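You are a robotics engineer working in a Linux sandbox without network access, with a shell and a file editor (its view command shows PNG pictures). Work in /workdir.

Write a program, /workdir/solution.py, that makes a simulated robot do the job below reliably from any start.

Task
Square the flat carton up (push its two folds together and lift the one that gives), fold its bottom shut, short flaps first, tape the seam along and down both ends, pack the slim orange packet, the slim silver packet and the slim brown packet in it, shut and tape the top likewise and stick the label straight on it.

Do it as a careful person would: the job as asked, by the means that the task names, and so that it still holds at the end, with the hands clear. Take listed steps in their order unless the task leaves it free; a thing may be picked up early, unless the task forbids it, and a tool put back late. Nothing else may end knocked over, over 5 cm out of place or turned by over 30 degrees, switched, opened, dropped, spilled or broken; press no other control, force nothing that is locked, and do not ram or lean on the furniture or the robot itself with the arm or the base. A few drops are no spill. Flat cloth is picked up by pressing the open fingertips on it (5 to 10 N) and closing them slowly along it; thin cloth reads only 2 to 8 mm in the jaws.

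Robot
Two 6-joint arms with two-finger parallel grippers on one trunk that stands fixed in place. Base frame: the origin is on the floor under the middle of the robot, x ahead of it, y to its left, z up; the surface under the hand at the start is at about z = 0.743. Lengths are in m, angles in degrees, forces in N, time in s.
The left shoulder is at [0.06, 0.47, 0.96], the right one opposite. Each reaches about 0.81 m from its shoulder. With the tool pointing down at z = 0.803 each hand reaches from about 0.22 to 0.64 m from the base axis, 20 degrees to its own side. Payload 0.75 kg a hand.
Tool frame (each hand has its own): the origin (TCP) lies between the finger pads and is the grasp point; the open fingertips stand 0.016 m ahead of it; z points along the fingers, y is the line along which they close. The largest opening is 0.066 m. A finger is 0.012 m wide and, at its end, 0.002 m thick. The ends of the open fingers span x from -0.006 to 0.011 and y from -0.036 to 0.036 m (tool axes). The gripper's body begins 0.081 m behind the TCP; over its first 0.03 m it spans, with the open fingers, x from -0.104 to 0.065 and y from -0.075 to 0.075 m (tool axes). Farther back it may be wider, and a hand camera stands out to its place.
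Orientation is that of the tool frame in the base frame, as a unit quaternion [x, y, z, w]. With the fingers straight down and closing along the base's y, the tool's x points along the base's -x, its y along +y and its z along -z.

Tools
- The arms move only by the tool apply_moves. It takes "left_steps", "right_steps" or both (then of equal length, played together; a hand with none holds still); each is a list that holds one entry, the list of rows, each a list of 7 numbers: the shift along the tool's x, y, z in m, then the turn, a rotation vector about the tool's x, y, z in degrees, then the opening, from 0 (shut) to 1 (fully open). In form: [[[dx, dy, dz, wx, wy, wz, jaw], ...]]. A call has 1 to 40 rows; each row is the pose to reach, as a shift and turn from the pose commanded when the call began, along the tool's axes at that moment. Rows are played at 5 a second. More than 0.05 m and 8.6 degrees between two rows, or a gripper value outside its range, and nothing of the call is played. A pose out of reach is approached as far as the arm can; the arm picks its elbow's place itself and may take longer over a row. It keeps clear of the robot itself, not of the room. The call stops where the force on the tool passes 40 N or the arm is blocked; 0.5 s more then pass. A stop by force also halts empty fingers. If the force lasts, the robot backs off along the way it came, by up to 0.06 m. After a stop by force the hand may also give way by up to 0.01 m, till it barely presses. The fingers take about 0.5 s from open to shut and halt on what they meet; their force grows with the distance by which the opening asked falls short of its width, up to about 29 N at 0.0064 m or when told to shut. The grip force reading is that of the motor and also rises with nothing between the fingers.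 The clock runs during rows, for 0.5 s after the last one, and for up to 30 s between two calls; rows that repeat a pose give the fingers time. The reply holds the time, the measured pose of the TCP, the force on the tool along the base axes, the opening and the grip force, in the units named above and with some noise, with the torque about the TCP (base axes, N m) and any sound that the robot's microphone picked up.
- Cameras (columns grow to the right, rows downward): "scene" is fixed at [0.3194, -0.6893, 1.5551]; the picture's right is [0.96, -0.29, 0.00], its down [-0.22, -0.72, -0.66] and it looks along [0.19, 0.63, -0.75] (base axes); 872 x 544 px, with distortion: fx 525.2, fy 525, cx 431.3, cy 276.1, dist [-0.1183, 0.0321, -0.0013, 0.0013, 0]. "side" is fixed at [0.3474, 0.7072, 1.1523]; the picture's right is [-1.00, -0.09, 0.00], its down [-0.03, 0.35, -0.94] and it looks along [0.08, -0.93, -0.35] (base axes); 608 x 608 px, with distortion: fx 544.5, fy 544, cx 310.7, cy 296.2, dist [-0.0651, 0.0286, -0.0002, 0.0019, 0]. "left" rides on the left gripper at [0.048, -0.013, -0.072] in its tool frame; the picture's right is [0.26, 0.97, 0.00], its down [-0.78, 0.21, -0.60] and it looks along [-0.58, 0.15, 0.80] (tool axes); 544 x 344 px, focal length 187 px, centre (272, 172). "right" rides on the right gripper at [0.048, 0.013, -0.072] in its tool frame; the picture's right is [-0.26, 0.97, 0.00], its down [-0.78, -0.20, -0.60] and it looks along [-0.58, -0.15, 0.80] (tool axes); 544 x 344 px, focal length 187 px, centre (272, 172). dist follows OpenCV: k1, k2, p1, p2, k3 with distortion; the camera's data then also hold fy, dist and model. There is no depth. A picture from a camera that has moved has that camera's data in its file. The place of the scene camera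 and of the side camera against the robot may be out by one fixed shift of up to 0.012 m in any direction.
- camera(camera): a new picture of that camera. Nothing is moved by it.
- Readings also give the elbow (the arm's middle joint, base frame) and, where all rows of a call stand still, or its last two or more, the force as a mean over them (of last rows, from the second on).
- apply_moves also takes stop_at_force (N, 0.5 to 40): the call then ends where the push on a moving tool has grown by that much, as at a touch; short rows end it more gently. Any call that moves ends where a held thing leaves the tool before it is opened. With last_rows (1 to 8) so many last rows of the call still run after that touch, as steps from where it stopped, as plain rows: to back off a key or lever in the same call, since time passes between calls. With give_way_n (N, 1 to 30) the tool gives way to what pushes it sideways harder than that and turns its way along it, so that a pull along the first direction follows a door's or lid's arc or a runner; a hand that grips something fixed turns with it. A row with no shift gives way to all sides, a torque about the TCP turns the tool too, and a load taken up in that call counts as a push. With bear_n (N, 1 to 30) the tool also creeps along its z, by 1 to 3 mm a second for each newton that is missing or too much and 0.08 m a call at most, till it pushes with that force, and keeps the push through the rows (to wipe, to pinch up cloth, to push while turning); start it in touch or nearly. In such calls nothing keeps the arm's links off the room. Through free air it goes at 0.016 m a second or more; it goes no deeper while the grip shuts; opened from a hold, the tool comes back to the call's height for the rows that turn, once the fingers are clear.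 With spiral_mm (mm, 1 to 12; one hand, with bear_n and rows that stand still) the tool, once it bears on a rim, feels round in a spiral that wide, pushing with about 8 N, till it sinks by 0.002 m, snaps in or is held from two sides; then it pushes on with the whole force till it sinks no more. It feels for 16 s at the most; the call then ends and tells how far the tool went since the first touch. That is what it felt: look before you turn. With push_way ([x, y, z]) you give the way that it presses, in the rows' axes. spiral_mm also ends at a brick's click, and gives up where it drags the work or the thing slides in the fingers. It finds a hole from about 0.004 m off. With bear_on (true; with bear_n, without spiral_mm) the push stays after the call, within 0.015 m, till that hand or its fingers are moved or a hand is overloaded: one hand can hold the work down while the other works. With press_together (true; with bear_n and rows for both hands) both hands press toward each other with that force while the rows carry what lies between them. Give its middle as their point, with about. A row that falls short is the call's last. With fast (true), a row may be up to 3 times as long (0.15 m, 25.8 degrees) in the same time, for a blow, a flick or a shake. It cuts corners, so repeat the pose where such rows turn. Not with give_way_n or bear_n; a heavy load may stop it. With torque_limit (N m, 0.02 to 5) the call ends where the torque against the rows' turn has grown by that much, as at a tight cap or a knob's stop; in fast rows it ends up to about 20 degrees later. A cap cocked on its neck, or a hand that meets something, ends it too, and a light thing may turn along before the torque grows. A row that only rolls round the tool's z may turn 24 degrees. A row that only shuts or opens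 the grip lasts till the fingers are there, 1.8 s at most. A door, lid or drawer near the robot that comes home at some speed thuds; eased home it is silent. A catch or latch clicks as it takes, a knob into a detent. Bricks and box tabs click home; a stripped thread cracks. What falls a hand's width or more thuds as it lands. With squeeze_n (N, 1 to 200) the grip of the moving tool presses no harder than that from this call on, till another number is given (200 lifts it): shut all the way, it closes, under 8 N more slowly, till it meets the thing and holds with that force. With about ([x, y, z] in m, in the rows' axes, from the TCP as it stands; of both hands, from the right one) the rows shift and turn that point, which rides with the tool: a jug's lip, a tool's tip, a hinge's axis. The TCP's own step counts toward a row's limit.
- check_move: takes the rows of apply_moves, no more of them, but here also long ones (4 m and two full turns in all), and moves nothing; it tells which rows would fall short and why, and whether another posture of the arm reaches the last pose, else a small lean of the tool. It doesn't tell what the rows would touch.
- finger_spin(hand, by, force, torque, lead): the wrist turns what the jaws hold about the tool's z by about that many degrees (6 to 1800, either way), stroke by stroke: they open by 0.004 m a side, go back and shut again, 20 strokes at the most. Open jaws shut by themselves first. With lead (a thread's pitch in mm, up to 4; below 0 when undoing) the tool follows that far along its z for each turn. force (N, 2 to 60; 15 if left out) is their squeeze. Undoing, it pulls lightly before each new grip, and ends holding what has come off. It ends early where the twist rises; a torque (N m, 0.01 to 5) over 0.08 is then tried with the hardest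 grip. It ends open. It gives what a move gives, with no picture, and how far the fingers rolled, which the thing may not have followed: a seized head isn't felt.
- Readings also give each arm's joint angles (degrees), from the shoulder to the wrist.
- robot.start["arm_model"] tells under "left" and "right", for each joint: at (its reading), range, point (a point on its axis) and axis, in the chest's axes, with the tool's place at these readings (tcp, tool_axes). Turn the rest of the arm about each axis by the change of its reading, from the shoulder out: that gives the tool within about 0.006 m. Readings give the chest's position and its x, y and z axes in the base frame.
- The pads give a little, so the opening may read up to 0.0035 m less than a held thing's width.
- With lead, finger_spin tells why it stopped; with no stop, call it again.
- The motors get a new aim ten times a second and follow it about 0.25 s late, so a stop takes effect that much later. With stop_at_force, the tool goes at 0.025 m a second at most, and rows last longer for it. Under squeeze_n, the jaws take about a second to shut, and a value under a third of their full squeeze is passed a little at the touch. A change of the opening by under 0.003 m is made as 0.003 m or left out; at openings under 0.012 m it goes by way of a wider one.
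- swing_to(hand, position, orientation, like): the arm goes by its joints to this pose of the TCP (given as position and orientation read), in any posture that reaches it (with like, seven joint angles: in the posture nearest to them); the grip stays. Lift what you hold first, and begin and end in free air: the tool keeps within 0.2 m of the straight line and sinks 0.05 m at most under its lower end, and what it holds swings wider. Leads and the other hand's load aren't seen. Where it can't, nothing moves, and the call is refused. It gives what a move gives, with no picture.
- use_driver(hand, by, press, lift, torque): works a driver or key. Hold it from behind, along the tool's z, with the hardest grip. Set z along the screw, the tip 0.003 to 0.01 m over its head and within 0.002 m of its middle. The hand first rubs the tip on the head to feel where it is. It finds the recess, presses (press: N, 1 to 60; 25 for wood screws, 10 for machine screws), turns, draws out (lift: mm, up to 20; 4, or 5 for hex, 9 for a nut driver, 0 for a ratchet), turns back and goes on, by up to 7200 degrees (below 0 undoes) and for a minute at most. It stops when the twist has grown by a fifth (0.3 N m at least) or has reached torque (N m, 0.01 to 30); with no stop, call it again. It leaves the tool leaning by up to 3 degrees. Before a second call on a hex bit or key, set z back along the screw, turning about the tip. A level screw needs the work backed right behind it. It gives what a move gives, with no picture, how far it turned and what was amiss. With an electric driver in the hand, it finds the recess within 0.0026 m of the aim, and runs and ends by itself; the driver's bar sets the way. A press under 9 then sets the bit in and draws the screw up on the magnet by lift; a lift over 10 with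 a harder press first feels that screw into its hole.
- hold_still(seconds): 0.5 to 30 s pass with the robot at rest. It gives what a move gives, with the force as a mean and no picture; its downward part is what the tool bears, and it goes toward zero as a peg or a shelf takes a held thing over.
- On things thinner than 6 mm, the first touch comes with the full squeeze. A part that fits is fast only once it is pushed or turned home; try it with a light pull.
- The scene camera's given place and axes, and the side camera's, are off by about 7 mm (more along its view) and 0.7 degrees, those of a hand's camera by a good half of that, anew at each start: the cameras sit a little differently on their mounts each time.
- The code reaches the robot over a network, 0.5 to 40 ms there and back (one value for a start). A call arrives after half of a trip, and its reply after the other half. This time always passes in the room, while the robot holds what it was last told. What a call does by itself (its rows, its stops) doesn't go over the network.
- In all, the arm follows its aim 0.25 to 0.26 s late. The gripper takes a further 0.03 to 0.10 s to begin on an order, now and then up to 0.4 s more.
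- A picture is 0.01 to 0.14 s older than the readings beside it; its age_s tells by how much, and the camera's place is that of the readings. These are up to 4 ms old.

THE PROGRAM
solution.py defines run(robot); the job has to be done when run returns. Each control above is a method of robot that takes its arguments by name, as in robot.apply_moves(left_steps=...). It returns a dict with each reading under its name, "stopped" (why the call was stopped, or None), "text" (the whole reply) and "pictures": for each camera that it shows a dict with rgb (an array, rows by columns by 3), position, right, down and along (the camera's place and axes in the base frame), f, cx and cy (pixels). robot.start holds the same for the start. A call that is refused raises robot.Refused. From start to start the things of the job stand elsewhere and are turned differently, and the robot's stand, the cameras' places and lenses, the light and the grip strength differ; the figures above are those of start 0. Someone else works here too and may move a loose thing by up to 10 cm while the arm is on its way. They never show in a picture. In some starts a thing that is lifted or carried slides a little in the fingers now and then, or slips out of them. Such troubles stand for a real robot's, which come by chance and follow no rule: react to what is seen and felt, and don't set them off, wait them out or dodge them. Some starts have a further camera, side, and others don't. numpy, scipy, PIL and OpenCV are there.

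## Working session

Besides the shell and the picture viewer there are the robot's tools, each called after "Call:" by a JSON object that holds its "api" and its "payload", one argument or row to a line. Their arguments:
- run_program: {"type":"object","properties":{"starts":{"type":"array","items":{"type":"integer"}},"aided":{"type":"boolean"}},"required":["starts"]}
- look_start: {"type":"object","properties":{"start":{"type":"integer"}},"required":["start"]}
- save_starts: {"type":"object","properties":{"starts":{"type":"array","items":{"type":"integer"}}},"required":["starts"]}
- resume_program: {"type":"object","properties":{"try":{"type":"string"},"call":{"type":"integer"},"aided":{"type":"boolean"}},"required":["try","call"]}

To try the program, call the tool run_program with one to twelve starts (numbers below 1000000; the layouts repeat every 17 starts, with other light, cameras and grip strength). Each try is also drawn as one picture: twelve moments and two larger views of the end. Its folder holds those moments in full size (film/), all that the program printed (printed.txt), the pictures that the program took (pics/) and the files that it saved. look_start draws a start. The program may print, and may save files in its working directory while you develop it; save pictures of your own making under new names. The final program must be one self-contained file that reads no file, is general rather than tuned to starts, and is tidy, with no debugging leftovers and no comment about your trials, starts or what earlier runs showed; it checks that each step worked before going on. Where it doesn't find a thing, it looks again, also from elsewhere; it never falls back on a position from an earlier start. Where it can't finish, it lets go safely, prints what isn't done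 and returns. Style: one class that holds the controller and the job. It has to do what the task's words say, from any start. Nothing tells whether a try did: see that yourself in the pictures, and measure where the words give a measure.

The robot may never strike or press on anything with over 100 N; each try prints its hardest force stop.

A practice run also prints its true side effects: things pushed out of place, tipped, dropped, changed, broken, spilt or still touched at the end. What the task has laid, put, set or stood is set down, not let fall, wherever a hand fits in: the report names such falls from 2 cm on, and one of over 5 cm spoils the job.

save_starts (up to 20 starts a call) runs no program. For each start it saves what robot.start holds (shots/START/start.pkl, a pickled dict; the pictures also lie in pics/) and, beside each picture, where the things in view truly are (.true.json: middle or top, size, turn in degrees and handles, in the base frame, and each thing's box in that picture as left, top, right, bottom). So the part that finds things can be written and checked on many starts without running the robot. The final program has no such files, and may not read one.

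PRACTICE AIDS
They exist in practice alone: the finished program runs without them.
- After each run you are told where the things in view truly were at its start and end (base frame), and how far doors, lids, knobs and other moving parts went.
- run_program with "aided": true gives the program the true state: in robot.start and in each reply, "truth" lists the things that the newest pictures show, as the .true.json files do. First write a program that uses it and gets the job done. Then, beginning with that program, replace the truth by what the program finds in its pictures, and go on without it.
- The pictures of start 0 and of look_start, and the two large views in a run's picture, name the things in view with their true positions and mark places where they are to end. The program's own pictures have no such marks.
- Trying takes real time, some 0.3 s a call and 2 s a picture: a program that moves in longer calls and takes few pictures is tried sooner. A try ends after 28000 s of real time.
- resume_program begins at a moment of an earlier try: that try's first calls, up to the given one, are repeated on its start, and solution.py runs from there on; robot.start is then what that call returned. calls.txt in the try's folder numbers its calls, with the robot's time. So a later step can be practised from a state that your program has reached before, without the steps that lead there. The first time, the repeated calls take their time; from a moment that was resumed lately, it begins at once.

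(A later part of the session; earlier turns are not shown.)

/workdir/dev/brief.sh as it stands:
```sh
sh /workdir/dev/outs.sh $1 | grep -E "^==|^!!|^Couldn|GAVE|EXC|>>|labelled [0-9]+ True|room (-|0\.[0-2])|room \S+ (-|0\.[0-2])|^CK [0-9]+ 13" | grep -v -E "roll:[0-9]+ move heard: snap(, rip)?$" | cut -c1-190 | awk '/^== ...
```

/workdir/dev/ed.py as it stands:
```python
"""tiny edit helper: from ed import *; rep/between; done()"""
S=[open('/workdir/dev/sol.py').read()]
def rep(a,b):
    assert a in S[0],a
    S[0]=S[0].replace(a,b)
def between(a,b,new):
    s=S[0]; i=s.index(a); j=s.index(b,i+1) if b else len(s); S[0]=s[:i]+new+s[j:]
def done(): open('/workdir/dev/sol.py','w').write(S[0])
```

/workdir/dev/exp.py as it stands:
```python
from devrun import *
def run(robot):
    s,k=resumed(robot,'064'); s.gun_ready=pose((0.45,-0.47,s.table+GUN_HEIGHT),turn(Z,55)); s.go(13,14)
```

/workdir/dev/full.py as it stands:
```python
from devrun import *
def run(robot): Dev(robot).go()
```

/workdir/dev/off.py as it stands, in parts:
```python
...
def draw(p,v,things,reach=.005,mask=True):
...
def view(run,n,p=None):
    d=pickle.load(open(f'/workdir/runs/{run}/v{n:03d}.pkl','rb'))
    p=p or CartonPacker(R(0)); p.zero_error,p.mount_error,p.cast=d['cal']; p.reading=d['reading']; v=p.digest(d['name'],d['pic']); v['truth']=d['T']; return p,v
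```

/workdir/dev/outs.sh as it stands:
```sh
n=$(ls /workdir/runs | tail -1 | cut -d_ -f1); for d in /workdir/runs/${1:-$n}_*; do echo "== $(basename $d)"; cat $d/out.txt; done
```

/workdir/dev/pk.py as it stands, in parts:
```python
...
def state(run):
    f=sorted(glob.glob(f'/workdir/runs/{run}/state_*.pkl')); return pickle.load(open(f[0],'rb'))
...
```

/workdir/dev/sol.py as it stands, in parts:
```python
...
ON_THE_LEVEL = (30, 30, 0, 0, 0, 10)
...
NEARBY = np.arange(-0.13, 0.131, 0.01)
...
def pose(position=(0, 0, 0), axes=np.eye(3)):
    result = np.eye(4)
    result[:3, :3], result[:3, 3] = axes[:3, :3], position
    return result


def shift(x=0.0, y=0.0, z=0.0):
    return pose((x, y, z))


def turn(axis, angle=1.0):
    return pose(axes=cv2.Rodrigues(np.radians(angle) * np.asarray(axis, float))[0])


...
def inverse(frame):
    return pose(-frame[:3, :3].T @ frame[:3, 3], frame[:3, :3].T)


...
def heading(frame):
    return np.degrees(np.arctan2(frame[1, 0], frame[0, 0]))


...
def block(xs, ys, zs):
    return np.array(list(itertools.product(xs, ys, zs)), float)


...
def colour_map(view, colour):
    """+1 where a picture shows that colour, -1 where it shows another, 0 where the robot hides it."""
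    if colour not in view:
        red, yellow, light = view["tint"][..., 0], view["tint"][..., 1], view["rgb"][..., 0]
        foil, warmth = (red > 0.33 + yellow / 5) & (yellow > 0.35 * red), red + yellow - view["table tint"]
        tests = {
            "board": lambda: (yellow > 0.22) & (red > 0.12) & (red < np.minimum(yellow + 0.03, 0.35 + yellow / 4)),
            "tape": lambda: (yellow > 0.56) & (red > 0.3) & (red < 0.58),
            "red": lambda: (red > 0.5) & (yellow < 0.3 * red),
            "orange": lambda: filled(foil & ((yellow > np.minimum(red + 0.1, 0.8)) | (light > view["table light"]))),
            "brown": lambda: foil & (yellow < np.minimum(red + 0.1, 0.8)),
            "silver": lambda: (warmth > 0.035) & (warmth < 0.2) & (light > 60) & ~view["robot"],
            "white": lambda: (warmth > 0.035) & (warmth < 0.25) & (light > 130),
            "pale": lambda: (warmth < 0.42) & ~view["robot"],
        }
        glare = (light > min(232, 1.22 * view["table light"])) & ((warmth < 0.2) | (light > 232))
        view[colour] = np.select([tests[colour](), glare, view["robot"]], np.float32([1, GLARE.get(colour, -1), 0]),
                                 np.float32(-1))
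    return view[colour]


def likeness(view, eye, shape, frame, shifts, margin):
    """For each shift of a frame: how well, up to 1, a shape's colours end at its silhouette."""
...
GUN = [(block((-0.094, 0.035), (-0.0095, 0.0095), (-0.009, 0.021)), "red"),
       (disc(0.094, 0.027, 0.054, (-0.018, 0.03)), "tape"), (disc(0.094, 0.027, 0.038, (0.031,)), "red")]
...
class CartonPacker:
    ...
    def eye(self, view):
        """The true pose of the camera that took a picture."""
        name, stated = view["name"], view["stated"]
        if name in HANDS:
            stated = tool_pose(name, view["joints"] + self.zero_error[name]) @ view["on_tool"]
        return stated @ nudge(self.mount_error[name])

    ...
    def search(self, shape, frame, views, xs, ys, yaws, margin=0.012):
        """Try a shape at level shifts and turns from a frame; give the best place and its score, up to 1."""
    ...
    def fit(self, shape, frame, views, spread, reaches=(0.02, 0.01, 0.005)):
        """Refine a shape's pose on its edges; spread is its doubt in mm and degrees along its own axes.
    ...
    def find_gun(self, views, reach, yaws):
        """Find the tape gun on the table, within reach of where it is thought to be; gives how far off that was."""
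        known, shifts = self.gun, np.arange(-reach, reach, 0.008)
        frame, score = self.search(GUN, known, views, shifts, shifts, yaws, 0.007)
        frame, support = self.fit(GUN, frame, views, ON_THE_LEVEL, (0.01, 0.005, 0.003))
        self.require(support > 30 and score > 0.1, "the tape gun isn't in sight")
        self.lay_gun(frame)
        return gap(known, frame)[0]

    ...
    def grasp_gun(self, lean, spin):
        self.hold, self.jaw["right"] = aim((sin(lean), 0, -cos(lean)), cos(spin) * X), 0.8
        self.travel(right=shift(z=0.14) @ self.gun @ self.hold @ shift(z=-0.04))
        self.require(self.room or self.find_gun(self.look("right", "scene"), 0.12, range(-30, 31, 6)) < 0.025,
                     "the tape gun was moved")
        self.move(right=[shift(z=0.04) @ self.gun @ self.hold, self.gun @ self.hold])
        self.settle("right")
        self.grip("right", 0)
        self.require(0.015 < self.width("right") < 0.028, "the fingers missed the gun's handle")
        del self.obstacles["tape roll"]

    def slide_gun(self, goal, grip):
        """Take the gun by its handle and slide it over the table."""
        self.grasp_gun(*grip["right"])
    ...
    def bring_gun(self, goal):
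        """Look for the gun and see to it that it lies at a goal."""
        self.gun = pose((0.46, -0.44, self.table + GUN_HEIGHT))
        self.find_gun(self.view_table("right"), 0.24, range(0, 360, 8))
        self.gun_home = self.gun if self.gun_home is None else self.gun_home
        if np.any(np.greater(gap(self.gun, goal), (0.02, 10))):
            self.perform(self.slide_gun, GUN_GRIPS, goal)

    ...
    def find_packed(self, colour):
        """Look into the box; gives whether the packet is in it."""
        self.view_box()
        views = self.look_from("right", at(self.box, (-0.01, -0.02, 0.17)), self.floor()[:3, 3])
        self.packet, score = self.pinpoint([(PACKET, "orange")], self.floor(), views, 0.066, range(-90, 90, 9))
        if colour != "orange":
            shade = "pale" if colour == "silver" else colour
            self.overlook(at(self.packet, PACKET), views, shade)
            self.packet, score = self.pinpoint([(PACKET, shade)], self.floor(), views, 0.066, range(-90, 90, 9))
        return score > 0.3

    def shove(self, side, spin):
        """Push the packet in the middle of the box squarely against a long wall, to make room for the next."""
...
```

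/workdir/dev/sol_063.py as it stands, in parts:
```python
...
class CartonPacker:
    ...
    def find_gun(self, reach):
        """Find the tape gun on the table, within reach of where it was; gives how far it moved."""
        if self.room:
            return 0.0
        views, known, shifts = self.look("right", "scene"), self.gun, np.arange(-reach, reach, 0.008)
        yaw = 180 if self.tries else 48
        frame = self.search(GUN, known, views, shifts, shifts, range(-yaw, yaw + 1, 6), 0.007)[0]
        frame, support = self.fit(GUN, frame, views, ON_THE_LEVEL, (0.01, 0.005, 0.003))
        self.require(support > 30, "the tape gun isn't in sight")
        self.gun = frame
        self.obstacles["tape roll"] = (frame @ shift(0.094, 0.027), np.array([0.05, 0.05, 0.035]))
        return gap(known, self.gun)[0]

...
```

Call:
{"api": "resume_program", "payload": {
  "try": "064_start4",
  "call": 531,
  "aided": true
}}

```text
start 4: the program ran to its end; ended at 1127 s after 232 calls; force stops 0; side effects: none; picture: runs/065_start4/film.png
truly, at the start (base frame, m): flat carton middle [0.454, -0.016, 0.747], turned -66.0 degrees; slim orange packet middle [0.348, 0.196, 0.757], turned -87.0 degrees; flat carton inside top [0.413, -0.035, 0.834], turned -66.0 degrees; slim silver packet middle [0.43, 0.217, 0.757], turned -98.0 degrees; slim brown packet middle [0.553, 0.296, 0.757], turned 82.0 degrees; label middle [0.658, 0.256, 0.82], turned -78.0 degrees; flat carton left bottom flap middle [0.357, -0.021, 0.754], turned to 0.0 degrees (shut 90.0, open 0.0); flat carton front bottom flap middle [0.368, -0.055, 0.747], turned to 0.0 degrees (shut 90.0, open 0.0); flat carton left wall middle [0.439, 0.016, 0.754], turned to 2.0 degrees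 (shut 90.0, open 0.0); flat carton left top flap middle [0.521, 0.052, 0.754], turned to 0.0 degrees (shut 90.0, open 0.0); flat carton front top flap middle [0.539, 0.022, 0.747], turned to 0.0 degrees (shut 90.0, open 0.0); flat carton back bottom flap middle [0.438, -0.21, 0.757], turned to 0.0 degrees (shut 90.0, open 0.0); flat carton back wall middle [0.523, -0.171, 0.757], turned to 178.0 degrees (shut 90.0, open 0.0); flat carton right bottom flap middle [0.456, -0.24, 0.75], turned to -0.0 degrees (shut 90.0, open 0.0); flat carton right wall middle [0.538, -0.204, 0.75], turned to 2.0 degrees (shut 90.0, open 0.0); flat carton back top flap middle [0.609, -0.133, 0.757], turned to 0.0 degrees (shut 90.0, open 0.0)
truly, at the end (base frame, m): flat carton middle [0.457, 0.007, 0.798], turned -24.0 degrees; slim orange packet middle [0.455, -0.025, 0.764], turned -25.0 degrees; flat carton inside top [0.422, -0.072, 0.753], turned -24.0 degrees; slim silver packet middle [0.408, -0.13, 0.764], turned 156.0 degrees; slim brown packet middle [0.443, -0.082, 0.764], turned 155.0 degrees; label middle [0.658, 0.256, 0.82], turned -78.0 degrees; red tape gun middle [0.575, -0.416, 0.774], turned -5.0 degrees; flat carton back wall middle [0.391, -0.153, 0.798], turned to 91.6 degrees (shut 90.0, open 0.0); flat carton right wall middle [0.535, -0.123, 0.798], turned to 88.4 degrees (shut 90.0, open 0.0); flat carton right top flap middle [0.495, -0.106, 0.844], turned to 90.0 degrees (shut 90.0, open 0.0); flat carton back top flap middle [0.408, -0.114, 0.848], turned to 90.2 degrees (shut 90.0, open 0.0); block holder middle [0.535, -0.728, 0.755], turned 2.0 degrees; flat carton right bottom flap middle [0.495, -0.106, 0.751], turned to 89.7 degrees (shut 90.0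, open 0.0); flat carton left top flap middle [0.353, -0.04, 0.844], turned to 90.1 degrees (shut 90.0, open 0.0); flat carton front top flap middle [0.44, -0.032, 0.848], turned to 90.3 degrees (shut 90.0, open 0.0); flat carton back bottom flap middle [0.408, -0.114, 0.747], turned to 90.0 degrees (shut 90.0, open 0.0)
truly, parts that move: flat carton left bottom flap turns from 90 (shut) to 0 (open) degrees: 0 at the start, 0 to 153 on the way, 89.7 at the end; flat carton front bottom flap turns from 90 (shut) to 0 (open) degrees: 0 at the start, 0 to 90.4 on the way, 90 at the end; flat carton left wall turns from 90 (shut) to 0 (open) degrees: 2 at the start, 2 to 135 on the way, 88.4 at the end; flat carton left top flap turns from 90 (shut) to 0 (open) degrees: 0 at the start, 0 to 148 on the way, 90.1 at the end; flat carton front top flap turns from 90 (shut) to 0 (open) degrees: 0 at the start, -14.5 to 90.3 on the way, 90.3 at the end; flat carton back bottom flap turns from 90 (shut) to 0 (open) degrees: 0 at the start, -0.4 to 90.5 on the way, 90 at the end; flat carton back wall turns from 90 (shut) to 0 (open) degrees: 178 at the start, 45 to 178 on the way, 91.6 at the end; flat carton right bottom flap turns from 90 (shut) to 0 (open) degrees: -0 at the start, -0 to 148.6 on the way, 89.7 at the end
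```

```bash
cd /workdir/dev; cut -c1-150 ../runs/065_start4/out.txt; grep -E 'gun:|spread|lift|set_down|let_go|recover' ../runs/065_start4/log.txt | grep -v -E 'look|settle' | sed -E 's/c [-0-9.,]+ y-?[0-9]+ t[0-9]+ w[0-9]+ b[0-9,]+//' | cut -c1-110 | head -44
```

```text
  gun 541 moved 51 err -3,0 -1.0 score 0.23 251
  > slide_gun [(0, 180), (0, 180)] room 1.0 1.0
  gun 544 moved 0 err -3,0 -0.5 score 0.10 97
  box 559 moved 0 err 2,-3 -0.2 score 0.76 at 0.420,-0.085 -24
  > fold_short_flaps [0, 0] room 1.0 1.0
  box 563 moved 1 err 4,-3 0.8 score 0.58 at 0.421,-0.085 -23
!! 565 ['seal:1397', 'fold_short_flaps:1047'] c 0.454,-0.020,0.798 y-24 t90 w88 b90,90,90,90 t2,2,3,0
Couldn't shut and tape the top: the short flaps catch on the long ones
  gun 581 moved 29 err -1,4 -0.7 score 0.26 275
  box 586 moved 43 err 3,-2 0.6 score 0.77 at 0.379,-0.091 -18
  > place_box [(15, 0, 0), (15, 0, 0)] room 1.0 1.0
  box 590 moved 4 err -1,-1 0.9 score 0.70 at 0.375,-0.090 -18
  box 600 moved 8 err 2,-4 -0.3 score 0.79 at 0.417,-0.081 -24
  box 604 moved 1 err 3,-5 1.0 score 0.43 at 0.418,-0.082 -23
  box 612 moved 2 err 3,-3 -0.0 score 0.76 at 0.418,-0.081 -24
  > fold_short_flaps [0, 0] room 1.0 1.0
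  box 616 moved 6 err -0,-8 3.5 score 0.58 at 0.415,-0.085 -20
  box 631 moved 7 err 2,-3 -1.0 score 0.38 at 0.420,-0.080 -24
  > fold_long_flaps [0, 0] room 1.0 1.0
  box 635 moved 3 err 5,-2 -1.0 score 0.32 at 0.423,-0.079 -24
  box 651 moved 4 err 4,-0 -0.6 score 0.72 at 0.422,-0.075 -25
  gun 654 moved 7 err 5,6 1.4 score 0.12 95
  hold 663 4,1,-2 sag 51 roller err 2,3,-2 rot -0.6,0.9,0.2 n 75
  > tape_seam [12, 20] room 1.0 1.0
  hold 669 4,2,-2 sag 51 roller err 1,1,-2 rot 2.9,-0.0,0.1 n 86
  hold 678 3,2,-3 sag 50 roller err 1,2,-2 rot 2.3,-0.1,0.3 n 60
  hold 690 1,1,-1 sag 49 roller err 2,3,-2 rot 0.0,-1.4,0.2 n 45
   >> 697 roll:1165 move heard: snap
  box 712 moved 2 err 3,-2 -0.2 score 0.85 at 0.421,-0.076 -24
  tape 722 #################################################
CK 722 13:seal t 1072.5 c 0.457,0.007,0.798 y-24 t90 w88 b90,90,90,90 t90,90,90,90
!! 733 ['return_gun:1409', 'bring_gun:1145', 'find_gun:1105'] c 0.457,0.007,0.798 y-24 t90 w88 b90,90,90,90 t90,90,90,90
Couldn't put the tape gun back: the tape gun isn't in sight
  gun 750 moved 26 err -1,3 -0.5 score 0.26 277
  > slide_gun [(0, 180), (0, 180)] room 1.0 1.0
  gun 753 moved 1 err -2,4 -0.4 score 0.22 97
CK 763 14:return_gun t 1126.6 c 0.457,0.007,0.798 y-24 t90 w88 b90,90,90,90 t90,90,90,90
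542 grasp_gun:1126 travel | r e -1,-0,-0 F -4,-0,-1 w53 |  t-0,0,3,0
545 grasp_gun:1129 move | r e -1,-0,4 F 1,-0,2 w53 |  t-0,0,3,0
549 grasp_gun:1131 grip | r e 0,1,-0 F -2,0,1 w22 |  t-0,0,3,0
550 slide_gun:1138 move | r e 3,1,-0 F 5,1,-2 w22 |  t-0,0,3,0
551 let_go:572 press | r e 3,1,0 F 4,-0,-1 w22 |  t-0,0,3,0
552 let_go:573 grip | r e 1,1,0 F 0,1,-1 w52 |  t-0,0,3,0
553 let_go:575 move | r e 3,1,-1 F 0,-0,-1 w52 |  t-0,0,3,0
566 recover:590 press | l e -1,-2,1 F 0,-1,-2 w0 | r e -0,-0,-1 F 2,1,0 w0 |  t2,2,3,0
567 recover:592 grip | r e 4,-5,-1 F 2,0,-0 w15 |  t2,2,3,0
570 recover:595 anchor |  t1,1,3,0
571 recover:595 anchor |  t1,1,3,0
601 spread_long_flaps:1064 travel | l e 0,2,1 F -2,4,-0 w0 | r e 0,-1,-2 F -1,-3,-1 w0 |  t1,1,3,0
605 spread_long_flaps:1066 move | l e -9,-11,5 F 2,-8,2 w0 | r e -2,8,5 F 4,7,2 w0 |  t1,1,-14,-23
606 spread_long_flaps:1067 wait |  t1,1,-14,-23
607 spread_long_flaps:1068 move | l e -1,1,-2 F 1,1,-2 w0 | r e 1,-0,-0 F 0,0,-2 w0 |  t1,1,-3,-9
652 grasp_gun:1126 travel | r e -1,0,-2 F -2,0,0 w53 |  t90,90,90,90
655 grasp_gun:1129 move | r e 0,-2,1 F -3,0,1 w53 |  t90,90,90,90
658 grasp_gun:1131 grip | r e -1,0,1 F 3,-1,-0 w22 |  t90,90,90,90
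659 lift:568 move | r e 1,1,0 F 1,-0,-3 w22 |  t90,90,90,90
660 lift:568 move | r e -1,2,-3 F 1,-0,-5 w22 |  t90,90,90,90
701 set_down:580 travel | r e -1,0,-3 F -2,1,-5 w22 |  t90,90,90,90
702 set_down:581 move | r e 3,-3,3 F -3,-1,-0 w22 |  t90,90,90,90
703 let_go:572 press | r e 2,-3,2 F -1,0,1 w22 |  t90,90,90,90
704 let_go:573 grip | r e 2,-3,2 F -1,-0,1 w52 |  t90,90,90,90
705 let_go:575 move | r e 1,2,-0 F 2,-1,-2 w52 |  t90,90,90,90
734 recover:590 press | l e -1,0,-0 F 1,-2,0 w66 | r e 1,1,1 F 1,1,0 w66 |  t90,90,90,90
735 recover:592 grip | r e 1,1,1 F 1,0,1 w66 |  t90,90,90,90
738 recover:595 anchor |  t90,90,90,90
739 recover:595 anchor |  t90,90,90,90
751 grasp_gun:1126 travel | r e 1,1,0 F -0,-0,1 w53 |  t90,90,90,90
754 grasp_gun:1129 move | r e -2,-0,0 F 0,-0,1 w53 |  t90,90,90,90
758 grasp_gun:1131 grip | r e -1,0,0 F -0,-1,1 w22 |  t90,90,90,90
759 slide_gun:1138 move | r e -2,3,-2 F -4,-0,3 w22 |  t90,90,90,90
760 let_go:572 press | r e -1,3,-2 F -5,1,4 w22 |  t90,90,90,90
761 let_go:573 grip | r e 1,3,-1 F -4,-0,1 w52 |  t90,90,90,90
762 let_go:575 move | r e 1,5,-1 F -1,-0,-2 w52 |  t90,90,90,90
```

```bash
cd /workdir/dev; cat > /tmp/t.py <<'EOF'
from pk import *
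run='065_start4'; st=state(run); ims=[]
for n in(534,537,540,543,726,729,732,653):
    p,v=view(run,n); t=v['truth']['red tape gun']; G=pose([*np.add(t['centre'],st['offset'])[:2],st['table']+.023],turn(Z,t['yaw']))@shift(-.058,-.018)
    print(n,[round(float(likeness(v,p.eye(v),[g],G,block(NEARBY/15,NEARBY/15,(0,)),.007).max()),2) for g in GUN]); ims.append(draw(p,v,[(GUN,G)],0,False)[:200,70:470])
cv2.imwrite('/workdir/v/m.png',np.vstack([np.hstack(ims[:4]),np.hstack(ims[4:])]))
EOF
./py /tmp/t.py
```

```text
534 [0.79, 0.0, 0.0]
537 [0.86, -0.09, 1.0]
540 [0.73, 0.68, 1.0]
543 [0.67, 0.5, 0.76]
726 [0.69, -0.1, -0.1]
729 [0.58, 0.09, 0.78]
732 [1.0, -0.1, 0.31]
653 [0.27, -0.1, 0.11]
```

View /workdir/v/m.png

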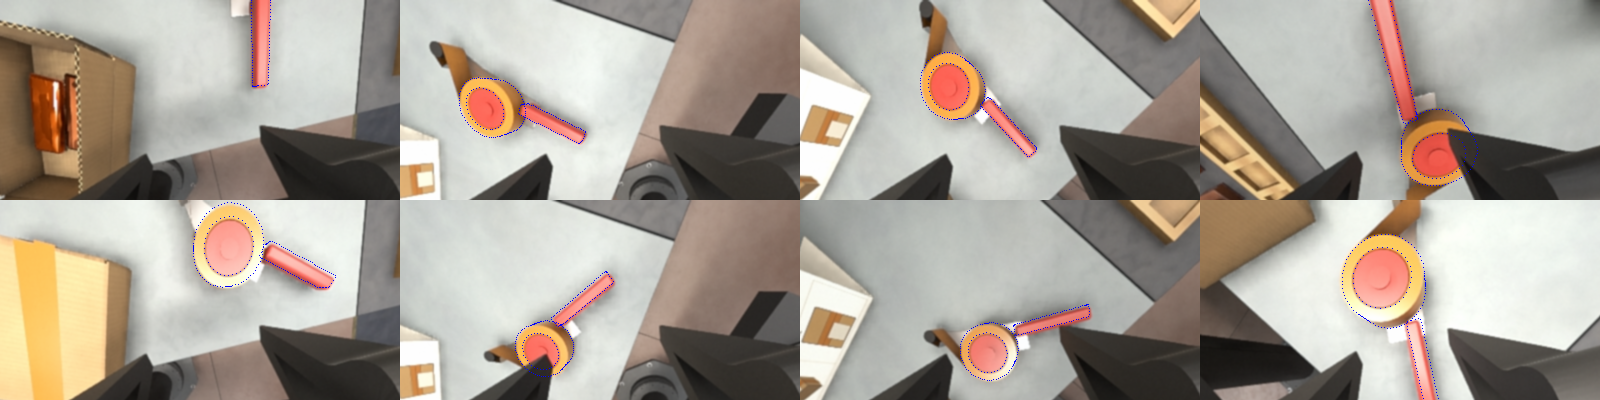

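```bash
cd /workdir/dev; cat > gs.py <<'EOF'
from pk import *
S=[];E=[]
for d in sorted(glob.glob('/workdir/runs/05[69]*')+glob.glob('/workdir/runs/06[45]*')):
    run=d.split('/')[-1]
    if run.endswith('14'): continue
    for l in open(d+'/log.txt'):
        m=re.match(r'(\d+) (find_gun|grasp_gun):\d+ look right',l) or (run[:3]=='065' and re.match(r'(534|537|540|726|729|732) ',l))
        if not m: continue
        p,v=view(run,int(m[1])); t=v['truth'].get('red tape gun'); st=state(run)
        if not t or t['tilt']>5: continue
        G=pose([*np.add(t['centre'],st['offset'])[:2],st['table']+.023],turn(Z,t['yaw']))@shift(-.058,-.018)
        S.append(float(likeness(v,p.eye(v),GUN,G,block(NEARBY/15,NEARBY/15,(0,)),.007).max())); F,n=p.fit(GUN,G,[v],ON_THE_LEVEL,(.01,.005,.003)); e=inverse(G)@F; E.append([e[0,3]*1000,e[1,3]*1000,heading(e),n])
print(np.percentile(S,[0,5,10,25,50,75]).round(2),len(S),'rms',np.sqrt(np.mean(np.square(E),0)).round(1),'min n',np.min(E,0)[3])
EOF
./py gs.py; cat > /tmp/e.py <<'EOF'
from ed import *
rep('''"tape": lambda: (yellow > 0.56) & (red > 0.3) & (red < 0.58),''','''"tape": lambda: np.where(bright, yellow > 2 * red + 0.05, (yellow > 0.56) & (red > 0.3)) & (red < 0.58)
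            & (yellow > 0.25) | (yellow > 0.56) & (red > 0.2) & (red < 0.58) & bright,''')
rep('''"red": lambda: (red > 0.5) & (yellow < 0.3 * red),''','''"red": lambda: (red > np.where(bright, 0.25, 0.45)) & (yellow < 0.3 * red),''')
rep('''        tests = {
''','''        bright = light > min(232, 1.22 * view["table light"])
        tests = {
''')
rep('''glare = (light > min(232, 1.22 * view["table light"])) & (''','''glare = bright & (''')
done()
EOF
./py /tmp/e.py; ./py gs.py; ./py /tmp/t.py;  cat > /tmp/e.py <<'EOF'
from ed import *
between('''            "tape": lambda''','''            "red": lambda''','''            "tape": lambda: (red < 0.58) & np.where(bright, yellow > red + 0.24, (yellow > 0.56) & (red > 0.3)),
''')
done()
EOF
./py /tmp/e.py; ./py gs.py; ./py /tmp/t.py
```

```text
[-0.1   0.13  0.22  0.35  0.44  0.53] 59 rms [ 4.   1.5  0.7 74.7] min n 31.0
[0.13 0.26 0.27 0.37 0.46 0.59] 59 rms [ 4.   1.5  0.7 77.5] min n 31.0
534 [1.0, 0.0, 0.0]
537 [1.0, 0.25, 1.0]
540 [1.0, 0.68, 1.0]
543 [0.92, 0.5, 0.81]
726 [1.0, 0.19, 1.0]
729 [1.0, 0.33, 0.8]
732 [1.0, -0.1, 1.0]
653 [0.6, 0.38, 1.0]
[0.13 0.23 0.26 0.34 0.41 0.53] 59 rms [ 4.   1.5  0.7 75.7] min n 31.0
534 [1.0, 0.0, 0.0]
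537 [1.0, 0.26, 1.0]
540 [1.0, 0.61, 1.0]
543 [0.92, 0.5, 0.81]
726 [1.0, -0.1, 1.0]
729 [1.0, 0.4, 0.8]
732 [1.0, -0.1, 1.0]
653 [0.6, 0.35, 1.0]
```

```bash
cd /workdir/dev; cat > /tmp/e.py <<'EOF'
from ed import *
rep('support > 30 and score > 0.1,','support > 30,')
rep('''        frame, score = self.search(GUN, known, views, shifts, shifts, yaws, 0.007)
''','''        frame = self.search(GUN, known, views, shifts, shifts, yaws, 0.007)[0]
''')
rep('''        self.gun_home = self.gun if self.gun_home is None else self.gun_home
''','')
rep('''        del self.obstacles["tape roll"]
''','''        del self.obstacles["tape roll"]
        if self.gun_home is None:
            self.gun_home = self.gun
''')
rep("        return score > 0.3\n\n    def shove","        return score > 0.38\n\n    def shove")
done()
EOF
./py /tmp/e.py; cp full.py exp.py; ./py dry.py 3 | cut -c1-100; cp sol.py sol_066.py
```

```text
3 | ok | 951 | pack brown 0 [(0.03, 0, 28), (0, 0, 20)] l@1244 obst room -0.6 1.0
```

Call:
{"api": "run_program", "payload": {
  "starts": [3,15,13,16],
  "aided": true
}}

```text
start 3: the program ran to its end; ended at 1095 s after 740 calls; force stops 0; side effects: none; picture: runs/066_start3/film.png
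truly, at the start (base frame, m): flat carton middle [0.499, -0.101, 0.746], turned -105.0 degrees; slim orange packet middle [0.356, 0.145, 0.756], turned -88.0 degrees; flat carton inside top [0.456, -0.089, 0.833], turned -105.0 degrees; slim silver packet middle [0.44, 0.206, 0.756], turned -87.0 degrees; slim brown packet middle [0.55, 0.158, 0.756], turned -91.0 degrees; label middle [0.641, 0.147, 0.82], turned -94.0 degrees; flat carton front bottom flap middle [0.408, -0.076, 0.746], turned to 0.0 degrees (shut 90.0, open 0.0); flat carton left bottom flap middle [0.421, -0.043, 0.753], turned to 0.0 degrees (shut 90.0, open 0.0); flat carton back bottom flap middle [0.364, -0.24, 0.756], turned to 0.0 degrees (shut 90.0, open 0.0); flat carton left wall middle [0.508, -0.067, 0.753], turned to 2.0 degrees (shut 90.0, open 0.0); flat carton right bottom flap middle [0.358, -0.275, 0.749], turned to -0.0 degrees (shut 90.0, open 0.0); flat carton back wall middle [0.454, -0.264, 0.756], turned to 178.0 degrees (shut 90.0, open 0.0); finger loop middle [0.172, 0.724, 0.771], turned 3.0 degrees; flat carton right wall middle [0.445, -0.299, 0.749], turned to 2.0 degrees (shut 90.0, open 0.0); flat carton left top flap middle [0.595, -0.09, 0.753], turned to 0.0 degrees (shut 90.0, open 0.0); flat carton front top flap middle [0.589, -0.125, 0.746], turned to 0.0 degrees (shut 90.0, open 0.0)
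truly, at the end (base frame, m): flat carton middle [0.461, -0.021, 0.797], turned -28.0 degrees; slim orange packet middle [0.445, -0.045, 0.763], turned -28.0 degrees; flat carton inside top [0.42, -0.098, 0.752], turned -28.0 degrees; slim silver packet middle [0.39, -0.148, 0.763], turned -28.0 degrees; slim brown packet middle [0.417, -0.095, 0.763], turned -29.0 degrees; label middle [0.398, -0.134, 0.85], turned -118.0 degrees; flat carton back wall middle [0.375, -0.172, 0.797], turned to 88.5 degrees (shut 90.0, open 0.0); flat carton back top flap middle [0.395, -0.134, 0.848], turned to 90.2 degrees (shut 90.0, open 0.0); flat carton left top flap middle [0.348, -0.061, 0.844], turned to 90.0 degrees (shut 90.0, open 0.0); flat carton front top flap middle [0.44, -0.059, 0.848], turned to 90.2 degrees (shut 90.0, open 0.0); flat carton left wall middle [0.31, -0.04, 0.797], turned to 91.5 degrees (shut 90.0, open 0.0); flat carton right top flap middle [0.488, -0.133, 0.844], turned to 90.0 degrees (shut 90.0, open 0.0); flat carton right wall middle [0.525, -0.154, 0.797], turned to 91.5 degrees (shut 90.0, open 0.0); flat carton back bottom flap middle [0.395, -0.134, 0.746], turned to 90.0 degrees (shut 90.0, open 0.0); flat carton left bottom flap middle [0.348, -0.061, 0.75], turned to 89.7 degrees (shut 90.0, open 0.0); flat carton front bottom flap middle [0.44, -0.059, 0.746], turned to 90.0 degrees (shut 90.0, open 0.0)
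truly, parts that move: flat carton front bottom flap turns from 90 (shut) to 0 (open) degrees: 0 at the start, 0 to 90.3 on the way, 90 at the end; flat carton left bottom flap turns from 90 (shut) to 0 (open) degrees: 0 at the start, 0 to 152.3 on the way, 89.7 at the end; flat carton back bottom flap turns from 90 (shut) to 0 (open) degrees: 0 at the start, -0.4 to 90.4 on the way, 90 at the end; flat carton left wall turns from 90 (shut) to 0 (open) degrees: 2 at the start, 2 to 135 on the way, 91.5 at the end; flat carton right bottom flap turns from 90 (shut) to 0 (open) degrees: -0 at the start, -0 to 149.3 on the way, 89.7 at the end; flat carton back wall turns from 90 (shut) to 0 (open) degrees: 178 at the start, 45 to 178 on the way, 88.5 at the end; flat carton right wall turns from 90 (shut) to 0 (open) degrees: 2 at the start, 2 to 135 on the way, 91.5 at the end; flat carton left top flap turns from 90 (shut) to 0 (open) degrees: 0 at the start, 0 to 148.1 on the way, 90 at the end

start 15: the program ran to its end; ended at 1069 s after 721 calls; force stops 0; side effects: none; picture: runs/066_start15/film.png
truly, at the start (base frame, m): flat carton middle [0.436, -0.034, 0.733], turned -89.0 degrees; slim orange packet middle [0.339, 0.336, 0.742], turned 85.0 degrees; flat carton inside top [0.392, -0.034, 0.819], turned -89.0 degrees; slim silver packet middle [0.407, 0.246, 0.742], turned -99.0 degrees; slim brown packet middle [0.504, 0.266, 0.742], turned -106.0 degrees; label middle [0.631, 0.202, 0.806], turned -108.0 degrees; flat carton left bottom flap middle [0.346, 0.0, 0.74], turned to 0.0 degrees (shut 90.0, open 0.0); flat carton front bottom flap middle [0.343, -0.035, 0.733], turned to 0.0 degrees (shut 90.0, open 0.0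); flat carton left wall middle [0.436, 0.001, 0.74], turned to 2.0 degrees (shut 90.0, open 0.0); flat carton back bottom flap middle [0.345, -0.205, 0.743], turned to 0.0 degrees (shut 90.0, open 0.0); flat carton right bottom flap middle [0.349, -0.24, 0.736], turned to -0.0 degrees (shut 90.0, open 0.0); flat carton left top flap middle [0.526, 0.002, 0.74], turned to 0.0 degrees (shut 90.0, open 0.0); flat carton back wall middle [0.438, -0.204, 0.743], turned to 178.0 degrees (shut 90.0, open 0.0); flat carton front top flap middle [0.53, -0.033, 0.733], turned to 0.0 degrees (shut 90.0, open 0.0); flat carton right wall middle [0.439, -0.239, 0.736], turned to 2.0 degrees (shut 90.0, open 0.0); flat carton back top flap middle [0.532, -0.203, 0.743], turned to 0.0 degrees (shut 90.0, open 0.0)
truly, at the end (base frame, m): flat carton middle [0.464, -0.012, 0.783], turned -26.0 degrees; slim orange packet middle [0.454, -0.039, 0.75], turned 154.0 degrees; flat carton inside top [0.425, -0.09, 0.739], turned -26.0 degrees; slim silver packet middle [0.403, -0.142, 0.75], turned 153.0 degrees; slim brown packet middle [0.426, -0.092, 0.75], turned -29.0 degrees; label middle [0.41, -0.129, 0.837], turned -116.0 degrees; red tape gun middle [0.453, -0.436, 0.76], turned 25.0 degrees; flat carton back wall middle [0.386, -0.167, 0.783], turned to 90.0 degrees (shut 90.0, open 0.0); flat carton back top flap middle [0.406, -0.129, 0.834], turned to 90.2 degrees (shut 90.0, open 0.0); flat carton left top flap middle [0.354, -0.055, 0.83], turned to 90.3 degrees (shut 90.0, open 0.0); flat carton front top flap middle [0.444, -0.051, 0.834], turned to 90.2 degrees (shut 90.0, open 0.0); flat carton left wall middle [0.316, -0.036, 0.783], turned to 90.0 degrees (shut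 90.0, open 0.0); flat carton right top flap middle [0.495, -0.125, 0.83], turned to 90.0 degrees (shut 90.0, open 0.0); flat carton left bottom flap middle [0.354, -0.055, 0.736], turned to 89.7 degrees (shut 90.0, open 0.0); flat carton back bottom flap middle [0.406, -0.129, 0.733], turned to 90.0 degrees (shut 90.0, open 0.0); flat carton right wall middle [0.534, -0.144, 0.783], turned to 90.0 degrees (shut 90.0, open 0.0)
truly, parts that move: flat carton left bottom flap turns from 90 (shut) to 0 (open) degrees: 0 at the start, 0 to 156 on the way, 89.7 at the end; flat carton front bottom flap turns from 90 (shut) to 0 (open) degrees: 0 at the start, 0 to 90.5 on the way, 90 at the end; flat carton left wall turns from 90 (shut) to 0 (open) degrees: 2 at the start, 2 to 135 on the way, 90 at the end; flat carton back bottom flap turns from 90 (shut) to 0 (open) degrees: 0 at the start, -0.6 to 90.5 on the way, 90 at the end; flat carton right bottom flap turns from 90 (shut) to 0 (open) degrees: -0 at the start, -0 to 148.3 on the way, 89.9 at the end; flat carton left top flap turns from 90 (shut) to 0 (open) degrees: 0 at the start, 0 to 148.9 on the way, 90.3 at the end; flat carton back wall turns from 90 (shut) to 0 (open) degrees: 178 at the start, 45 to 178 on the way, 90 at the end; flat carton front top flap turns from 90 (shut) to 0 (open) degrees: 0 at the start, 0 to 90.3 on the way, 90.2 at the end

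start 13: the program ran to its end; ended at 1058 s after 748 calls; force stops 0; side effects: none; picture: runs/066_start13/film.png
truly, at the start (base frame, m): flat carton middle [0.467, -0.079, 0.739], turned -74.0 degrees; slim orange packet middle [0.31, 0.198, 0.749], turned -93.0 degrees; flat carton inside top [0.424, -0.091, 0.826], turned -74.0 degrees; slim silver packet middle [0.403, 0.145, 0.749], turned -92.0 degrees; slim brown packet middle [0.494, 0.213, 0.749], turned -88.0 degrees; label middle [0.63, 0.18, 0.812], turned -56.0 degrees; flat carton left bottom flap middle [0.371, -0.069, 0.746], turned to 0.0 degrees (shut 90.0, open 0.0); flat carton front bottom flap middle [0.377, -0.104, 0.739], turned to 0.0 degrees (shut 90.0, open 0.0); label feeder middle [0.651, 0.194, 0.775], turned -56.0 degrees; flat carton left wall middle [0.458, -0.045, 0.746], turned to 2.0 degrees (shut 90.0, open 0.0); flat carton back bottom flap middle [0.422, -0.268, 0.749], turned to 0.0 degrees (shut 90.0, open 0.0); flat carton right bottom flap middle [0.435, -0.301, 0.742], turned to -0.0 degrees (shut 90.0, open 0.0); flat carton back wall middle [0.512, -0.243, 0.749], turned to 178.0 degrees (shut 90.0, open 0.0); flat carton left top flap middle [0.544, -0.021, 0.746], turned to 0.0 degrees (shut 90.0, open 0.0); flat carton front top flap middle [0.557, -0.054, 0.739], turned to 0.0 degrees (shut 90.0, open 0.0); flat carton right wall middle [0.522, -0.277, 0.742], turned to 2.0 degrees (shut 90.0, open 0.0)
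truly, at the end (base frame, m): flat carton middle [0.455, -0.005, 0.789], turned -25.0 degrees; slim orange packet middle [0.447, -0.033, 0.756], turned -25.0 degrees; flat carton inside top [0.418, -0.083, 0.745], turned -25.0 degrees; slim silver packet middle [0.4, -0.139, 0.756], turned -25.0 degrees; slim brown packet middle [0.421, -0.085, 0.756], turned -25.0 degrees; label middle [0.63, 0.18, 0.812], turned -56.0 degrees; flat carton back top flap middle [0.398, -0.132, 0.866], turned to 53.4 degrees (shut 90.0, open 0.0); flat carton back wall middle [0.383, -0.163, 0.789], turned to 90.9 degrees (shut 90.0, open 0.0); flat carton right top flap middle [0.49, -0.118, 0.838], turned to 88.2 degrees (shut 90.0, open 0.0); flat carton left top flap middle [0.348, -0.05, 0.836], turned to 90.3 degrees (shut 90.0, open 0.0); flat carton front top flap middle [0.441, -0.036, 0.867], turned to 51.9 degrees (shut 90.0, open 0.0); flat carton right wall middle [0.53, -0.136, 0.789], turned to 89.1 degrees (shut 90.0, open 0.0); flat carton back bottom flap middle [0.402, -0.124, 0.739], turned to 90.1 degrees (shut 90.0, open 0.0); flat carton left wall middle [0.309, -0.032, 0.789], turned to 89.1 degrees (shut 90.0, open 0.0); flat carton right bottom flap middle [0.49, -0.118, 0.743], turned to 89.8 degrees (shut 90.0, open 0.0); flat carton left bottom flap middle [0.348, -0.05, 0.743], turned to 89.8 degrees (shut 90.0, open 0.0)
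truly, parts that move: flat carton left bottom flap turns from 90 (shut) to 0 (open) degrees: 0 at the start, 0 to 151.3 on the way, 89.8 at the end; flat carton front bottom flap turns from 90 (shut) to 0 (open) degrees: 0 at the start, -0.8 to 90.4 on the way, 90.1 at the end; flat carton left wall turns from 90 (shut) to 0 (open) degrees: 2 at the start, 2 to 135 on the way, 89.1 at the end; flat carton back bottom flap turns from 90 (shut) to 0 (open) degrees: 0 at the start, -1.3 to 90.4 on the way, 90.1 at the end; flat carton right bottom flap turns from 90 (shut) to 0 (open) degrees: -0 at the start, -0.1 to 149.6 on the way, 89.8 at the end; flat carton back wall turns from 90 (shut) to 0 (open) degrees: 178 at the start, 45 to 178 on the way, 90.9 at the end; flat carton left top flap turns from 90 (shut) to 0 (open) degrees: 0 at the start, 0 to 148.8 on the way, 90.3 at the end; flat carton front top flap turns from 90 (shut) to 0 (open) degrees: 0 at the start, -0.1 to 90.3 on the way, 51.9 at the end

start 16: the program ran to its end; ended at 1071 s after 730 calls; force stops 0; side effects: none; picture: runs/066_start16/film.png
truly, at the start (base frame, m): flat carton middle [0.492, -0.123, 0.736], turned -95.0 degrees; slim orange packet middle [0.395, 0.132, 0.746], turned -93.0 degrees; flat carton inside top [0.448, -0.119, 0.823], turned -95.0 degrees; slim silver packet middle [0.48, 0.124, 0.746], turned -95.0 degrees; slim brown packet middle [0.563, 0.218, 0.746], turned 84.0 degrees; label middle [0.655, 0.123, 0.81], turned -95.0 degrees; flat carton front bottom flap middle [0.399, -0.115, 0.736], turned to 0.0 degrees (shut 90.0, open 0.0); flat carton left bottom flap middle [0.406, -0.08, 0.743], turned to 0.0 degrees (shut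 90.0, open 0.0); flat carton left wall middle [0.496, -0.088, 0.743], turned to 2.0 degrees (shut 90.0, open 0.0); flat carton back bottom flap middle [0.384, -0.284, 0.746], turned to 0.0 degrees (shut 90.0, open 0.0); flat carton back wall middle [0.477, -0.292, 0.746], turned to 178.0 degrees (shut 90.0, open 0.0); flat carton right bottom flap middle [0.385, -0.319, 0.739], turned to -0.0 degrees (shut 90.0, open 0.0); flat carton right wall middle [0.474, -0.327, 0.739], turned to 2.0 degrees (shut 90.0, open 0.0); flat carton left top flap middle [0.585, -0.096, 0.743], turned to 0.0 degrees (shut 90.0, open 0.0); flat carton front top flap middle [0.586, -0.131, 0.736], turned to 0.0 degrees (shut 90.0, open 0.0); flat carton back top flap middle [0.571, -0.301, 0.746], turned to 0.0 degrees (shut 90.0, open 0.0)
truly, at the end (base frame, m): flat carton middle [0.469, -0.013, 0.787], turned -28.0 degrees; slim orange packet middle [0.457, -0.039, 0.753], turned -28.0 degrees; flat carton inside top [0.427, -0.089, 0.742], turned -28.0 degrees; slim silver packet middle [0.388, -0.134, 0.753], turned -29.0 degrees; slim brown packet middle [0.428, -0.089, 0.753], turned 152.0 degrees; label middle [0.41, -0.125, 0.839], turned -119.0 degrees; flat carton back top flap middle [0.406, -0.128, 0.838], turned to 90.2 degrees (shut 90.0, open 0.0); flat carton back wall middle [0.385, -0.166, 0.787], turned to 89.8 degrees (shut 90.0, open 0.0); flat carton left top flap middle [0.358, -0.052, 0.834], turned to 89.9 degrees (shut 90.0, open 0.0); flat carton front top flap middle [0.448, -0.051, 0.838], turned to 90.1 degrees (shut 90.0, open 0.0); flat carton left wall middle [0.32, -0.031, 0.787], turned to 90.2 degrees (shut 90.0, open 0.0); flat carton right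 top flap middle [0.496, -0.127, 0.834], turned to 89.9 degrees (shut 90.0, open 0.0); flat carton right wall middle [0.534, -0.148, 0.787], turned to 90.2 degrees (shut 90.0, open 0.0); red tape gun middle [0.467, -0.55, 0.764], turned 5.0 degrees; flat carton back bottom flap middle [0.406, -0.128, 0.736], turned to 90.0 degrees (shut 90.0, open 0.0); flat carton left bottom flap middle [0.358, -0.052, 0.74], turned to 89.7 degrees (shut 90.0, open 0.0)
truly, parts that move: flat carton front bottom flap turns from 90 (shut) to 0 (open) degrees: 0 at the start, 0 to 90.4 on the way, 90 at the end; flat carton left bottom flap turns from 90 (shut) to 0 (open) degrees: 0 at the start, 0 to 153 on the way, 89.7 at the end; flat carton left wall turns from 90 (shut) to 0 (open) degrees: 2 at the start, 2 to 135 on the way, 90.2 at the end; flat carton back bottom flap turns from 90 (shut) to 0 (open) degrees: 0 at the start, -0.7 to 90.4 on the way, 90 at the end; flat carton back wall turns from 90 (shut) to 0 (open) degrees: 178 at the start, 45 to 178 on the way, 89.8 at the end; flat carton right bottom flap turns from 90 (shut) to 0 (open) degrees: -0 at the start, -0 to 149.4 on the way, 89.7 at the end; flat carton right wall turns from 90 (shut) to 0 (open) degrees: 2 at the start, 2 to 135 on the way, 90.2 at the end; flat carton left top flap turns from 90 (shut) to 0 (open) degrees: 0 at the start, 0 to 142.6 on the way, 89.9 at the end
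```

```bash
cd /workdir/dev; sh brief.sh 066 20; ls /workdir/runs | tail -8
```

```text
== 066_start13
!! 480 ['pack_packet:1428', 'pack:1248'] c 0.453,-0.005,0.789 y-25 t90 w89 b90,90,90,90 t0,-0,0,-0
Couldn't pack the brown packet: the fingers missed the brown packet
   >> 618 tape_seam:1172 travel heard: thud
   >> 618 tape_seam:1172 travel stopped in row 20 (right hand): the held thing left the tool; the commanded pose is now the measured one
!! 618 ['seal:1404', 'tape_seam:1172', 'travel:517'] c 0.455,-0.005,0.789 y-25 t90 w89 b90,90,90,90 t90,90,86,88
Couldn't shut and tape the top: stopped in row 20 (right hand): the held thing left the tool; the commanded pose is now the measured one
  > slide_gun [(0, 180), (0, 180)] r@1127 far room 1.0 -99.0
!! 649 ['seal:1393', 'bring_gun:1150'] c 0.455,-0.005,0.789 y-25 t90 w89 b90,90,90,90 t90,88,52,53
Couldn't shut and tape the top: the work is out of reach
  > slide_gun [(0, 180), (0, 180)] r@1127 far room 1.0 -99.0
!! 680 ['seal:1393', 'bring_gun:1150'] c 0.455,-0.005,0.789 y-25 t90 w89 b90,90,90,90 t90,88,52,53
Couldn't shut and tape the top: the work is out of reach
  > slide_gun [(0, 180), (0, 180)] r@1127 far room 1.0 -99.0
!! 711 ['seal:1393', 'bring_gun:1150'] c 0.455,-0.005,0.789 y-25 t90 w89 b90,90,90,90 t90,88,52,53
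Couldn't shut and tape the top: the work is out of reach
  > slide_gun [(0, 180), (0, 180)] r@1127 far room 1.0 -99.0
!! 742 ['seal:1393', 'bring_gun:1150'] c 0.455,-0.005,0.789 y-25 t90 w89 b90,90,90,90 t90,88,52,53
Couldn't shut and tape the top: the work is out of reach
== 066_start15
CK 632 13:seal t 952.6 c 0.466,-0.008,0.783 y-26 t90 w90 b90,90,90,90 t90,90,90,90
  labelled 721 True score 0.74 true 3,-42,53 0
== 066_start16
CK 641 13:seal t 955.2 c 0.469,-0.005,0.787 y-26 t90 w90 b90,90,90,90 t90,90,90,90
  labelled 730 True score 0.62 true 0,-40,52 -1
== 066_start3
  > pack brown 0 [(0.03, 0, 28), (0, 0, 20)] l@1244 obst room -0.4 1.0
   >> 627 roll:1167 move heard: snap, rip, snap
CK 652 13:seal t 981.1 c 0.464,-0.016,0.797 y-27 t90 w92 b90,90,90,90 t90,90,90,90
  labelled 740 True score 0.75 true -3,-43,53 0
064_start15
064_start3
064_start4
065_start4
066_start13
066_start15
066_start16
066_start3
```

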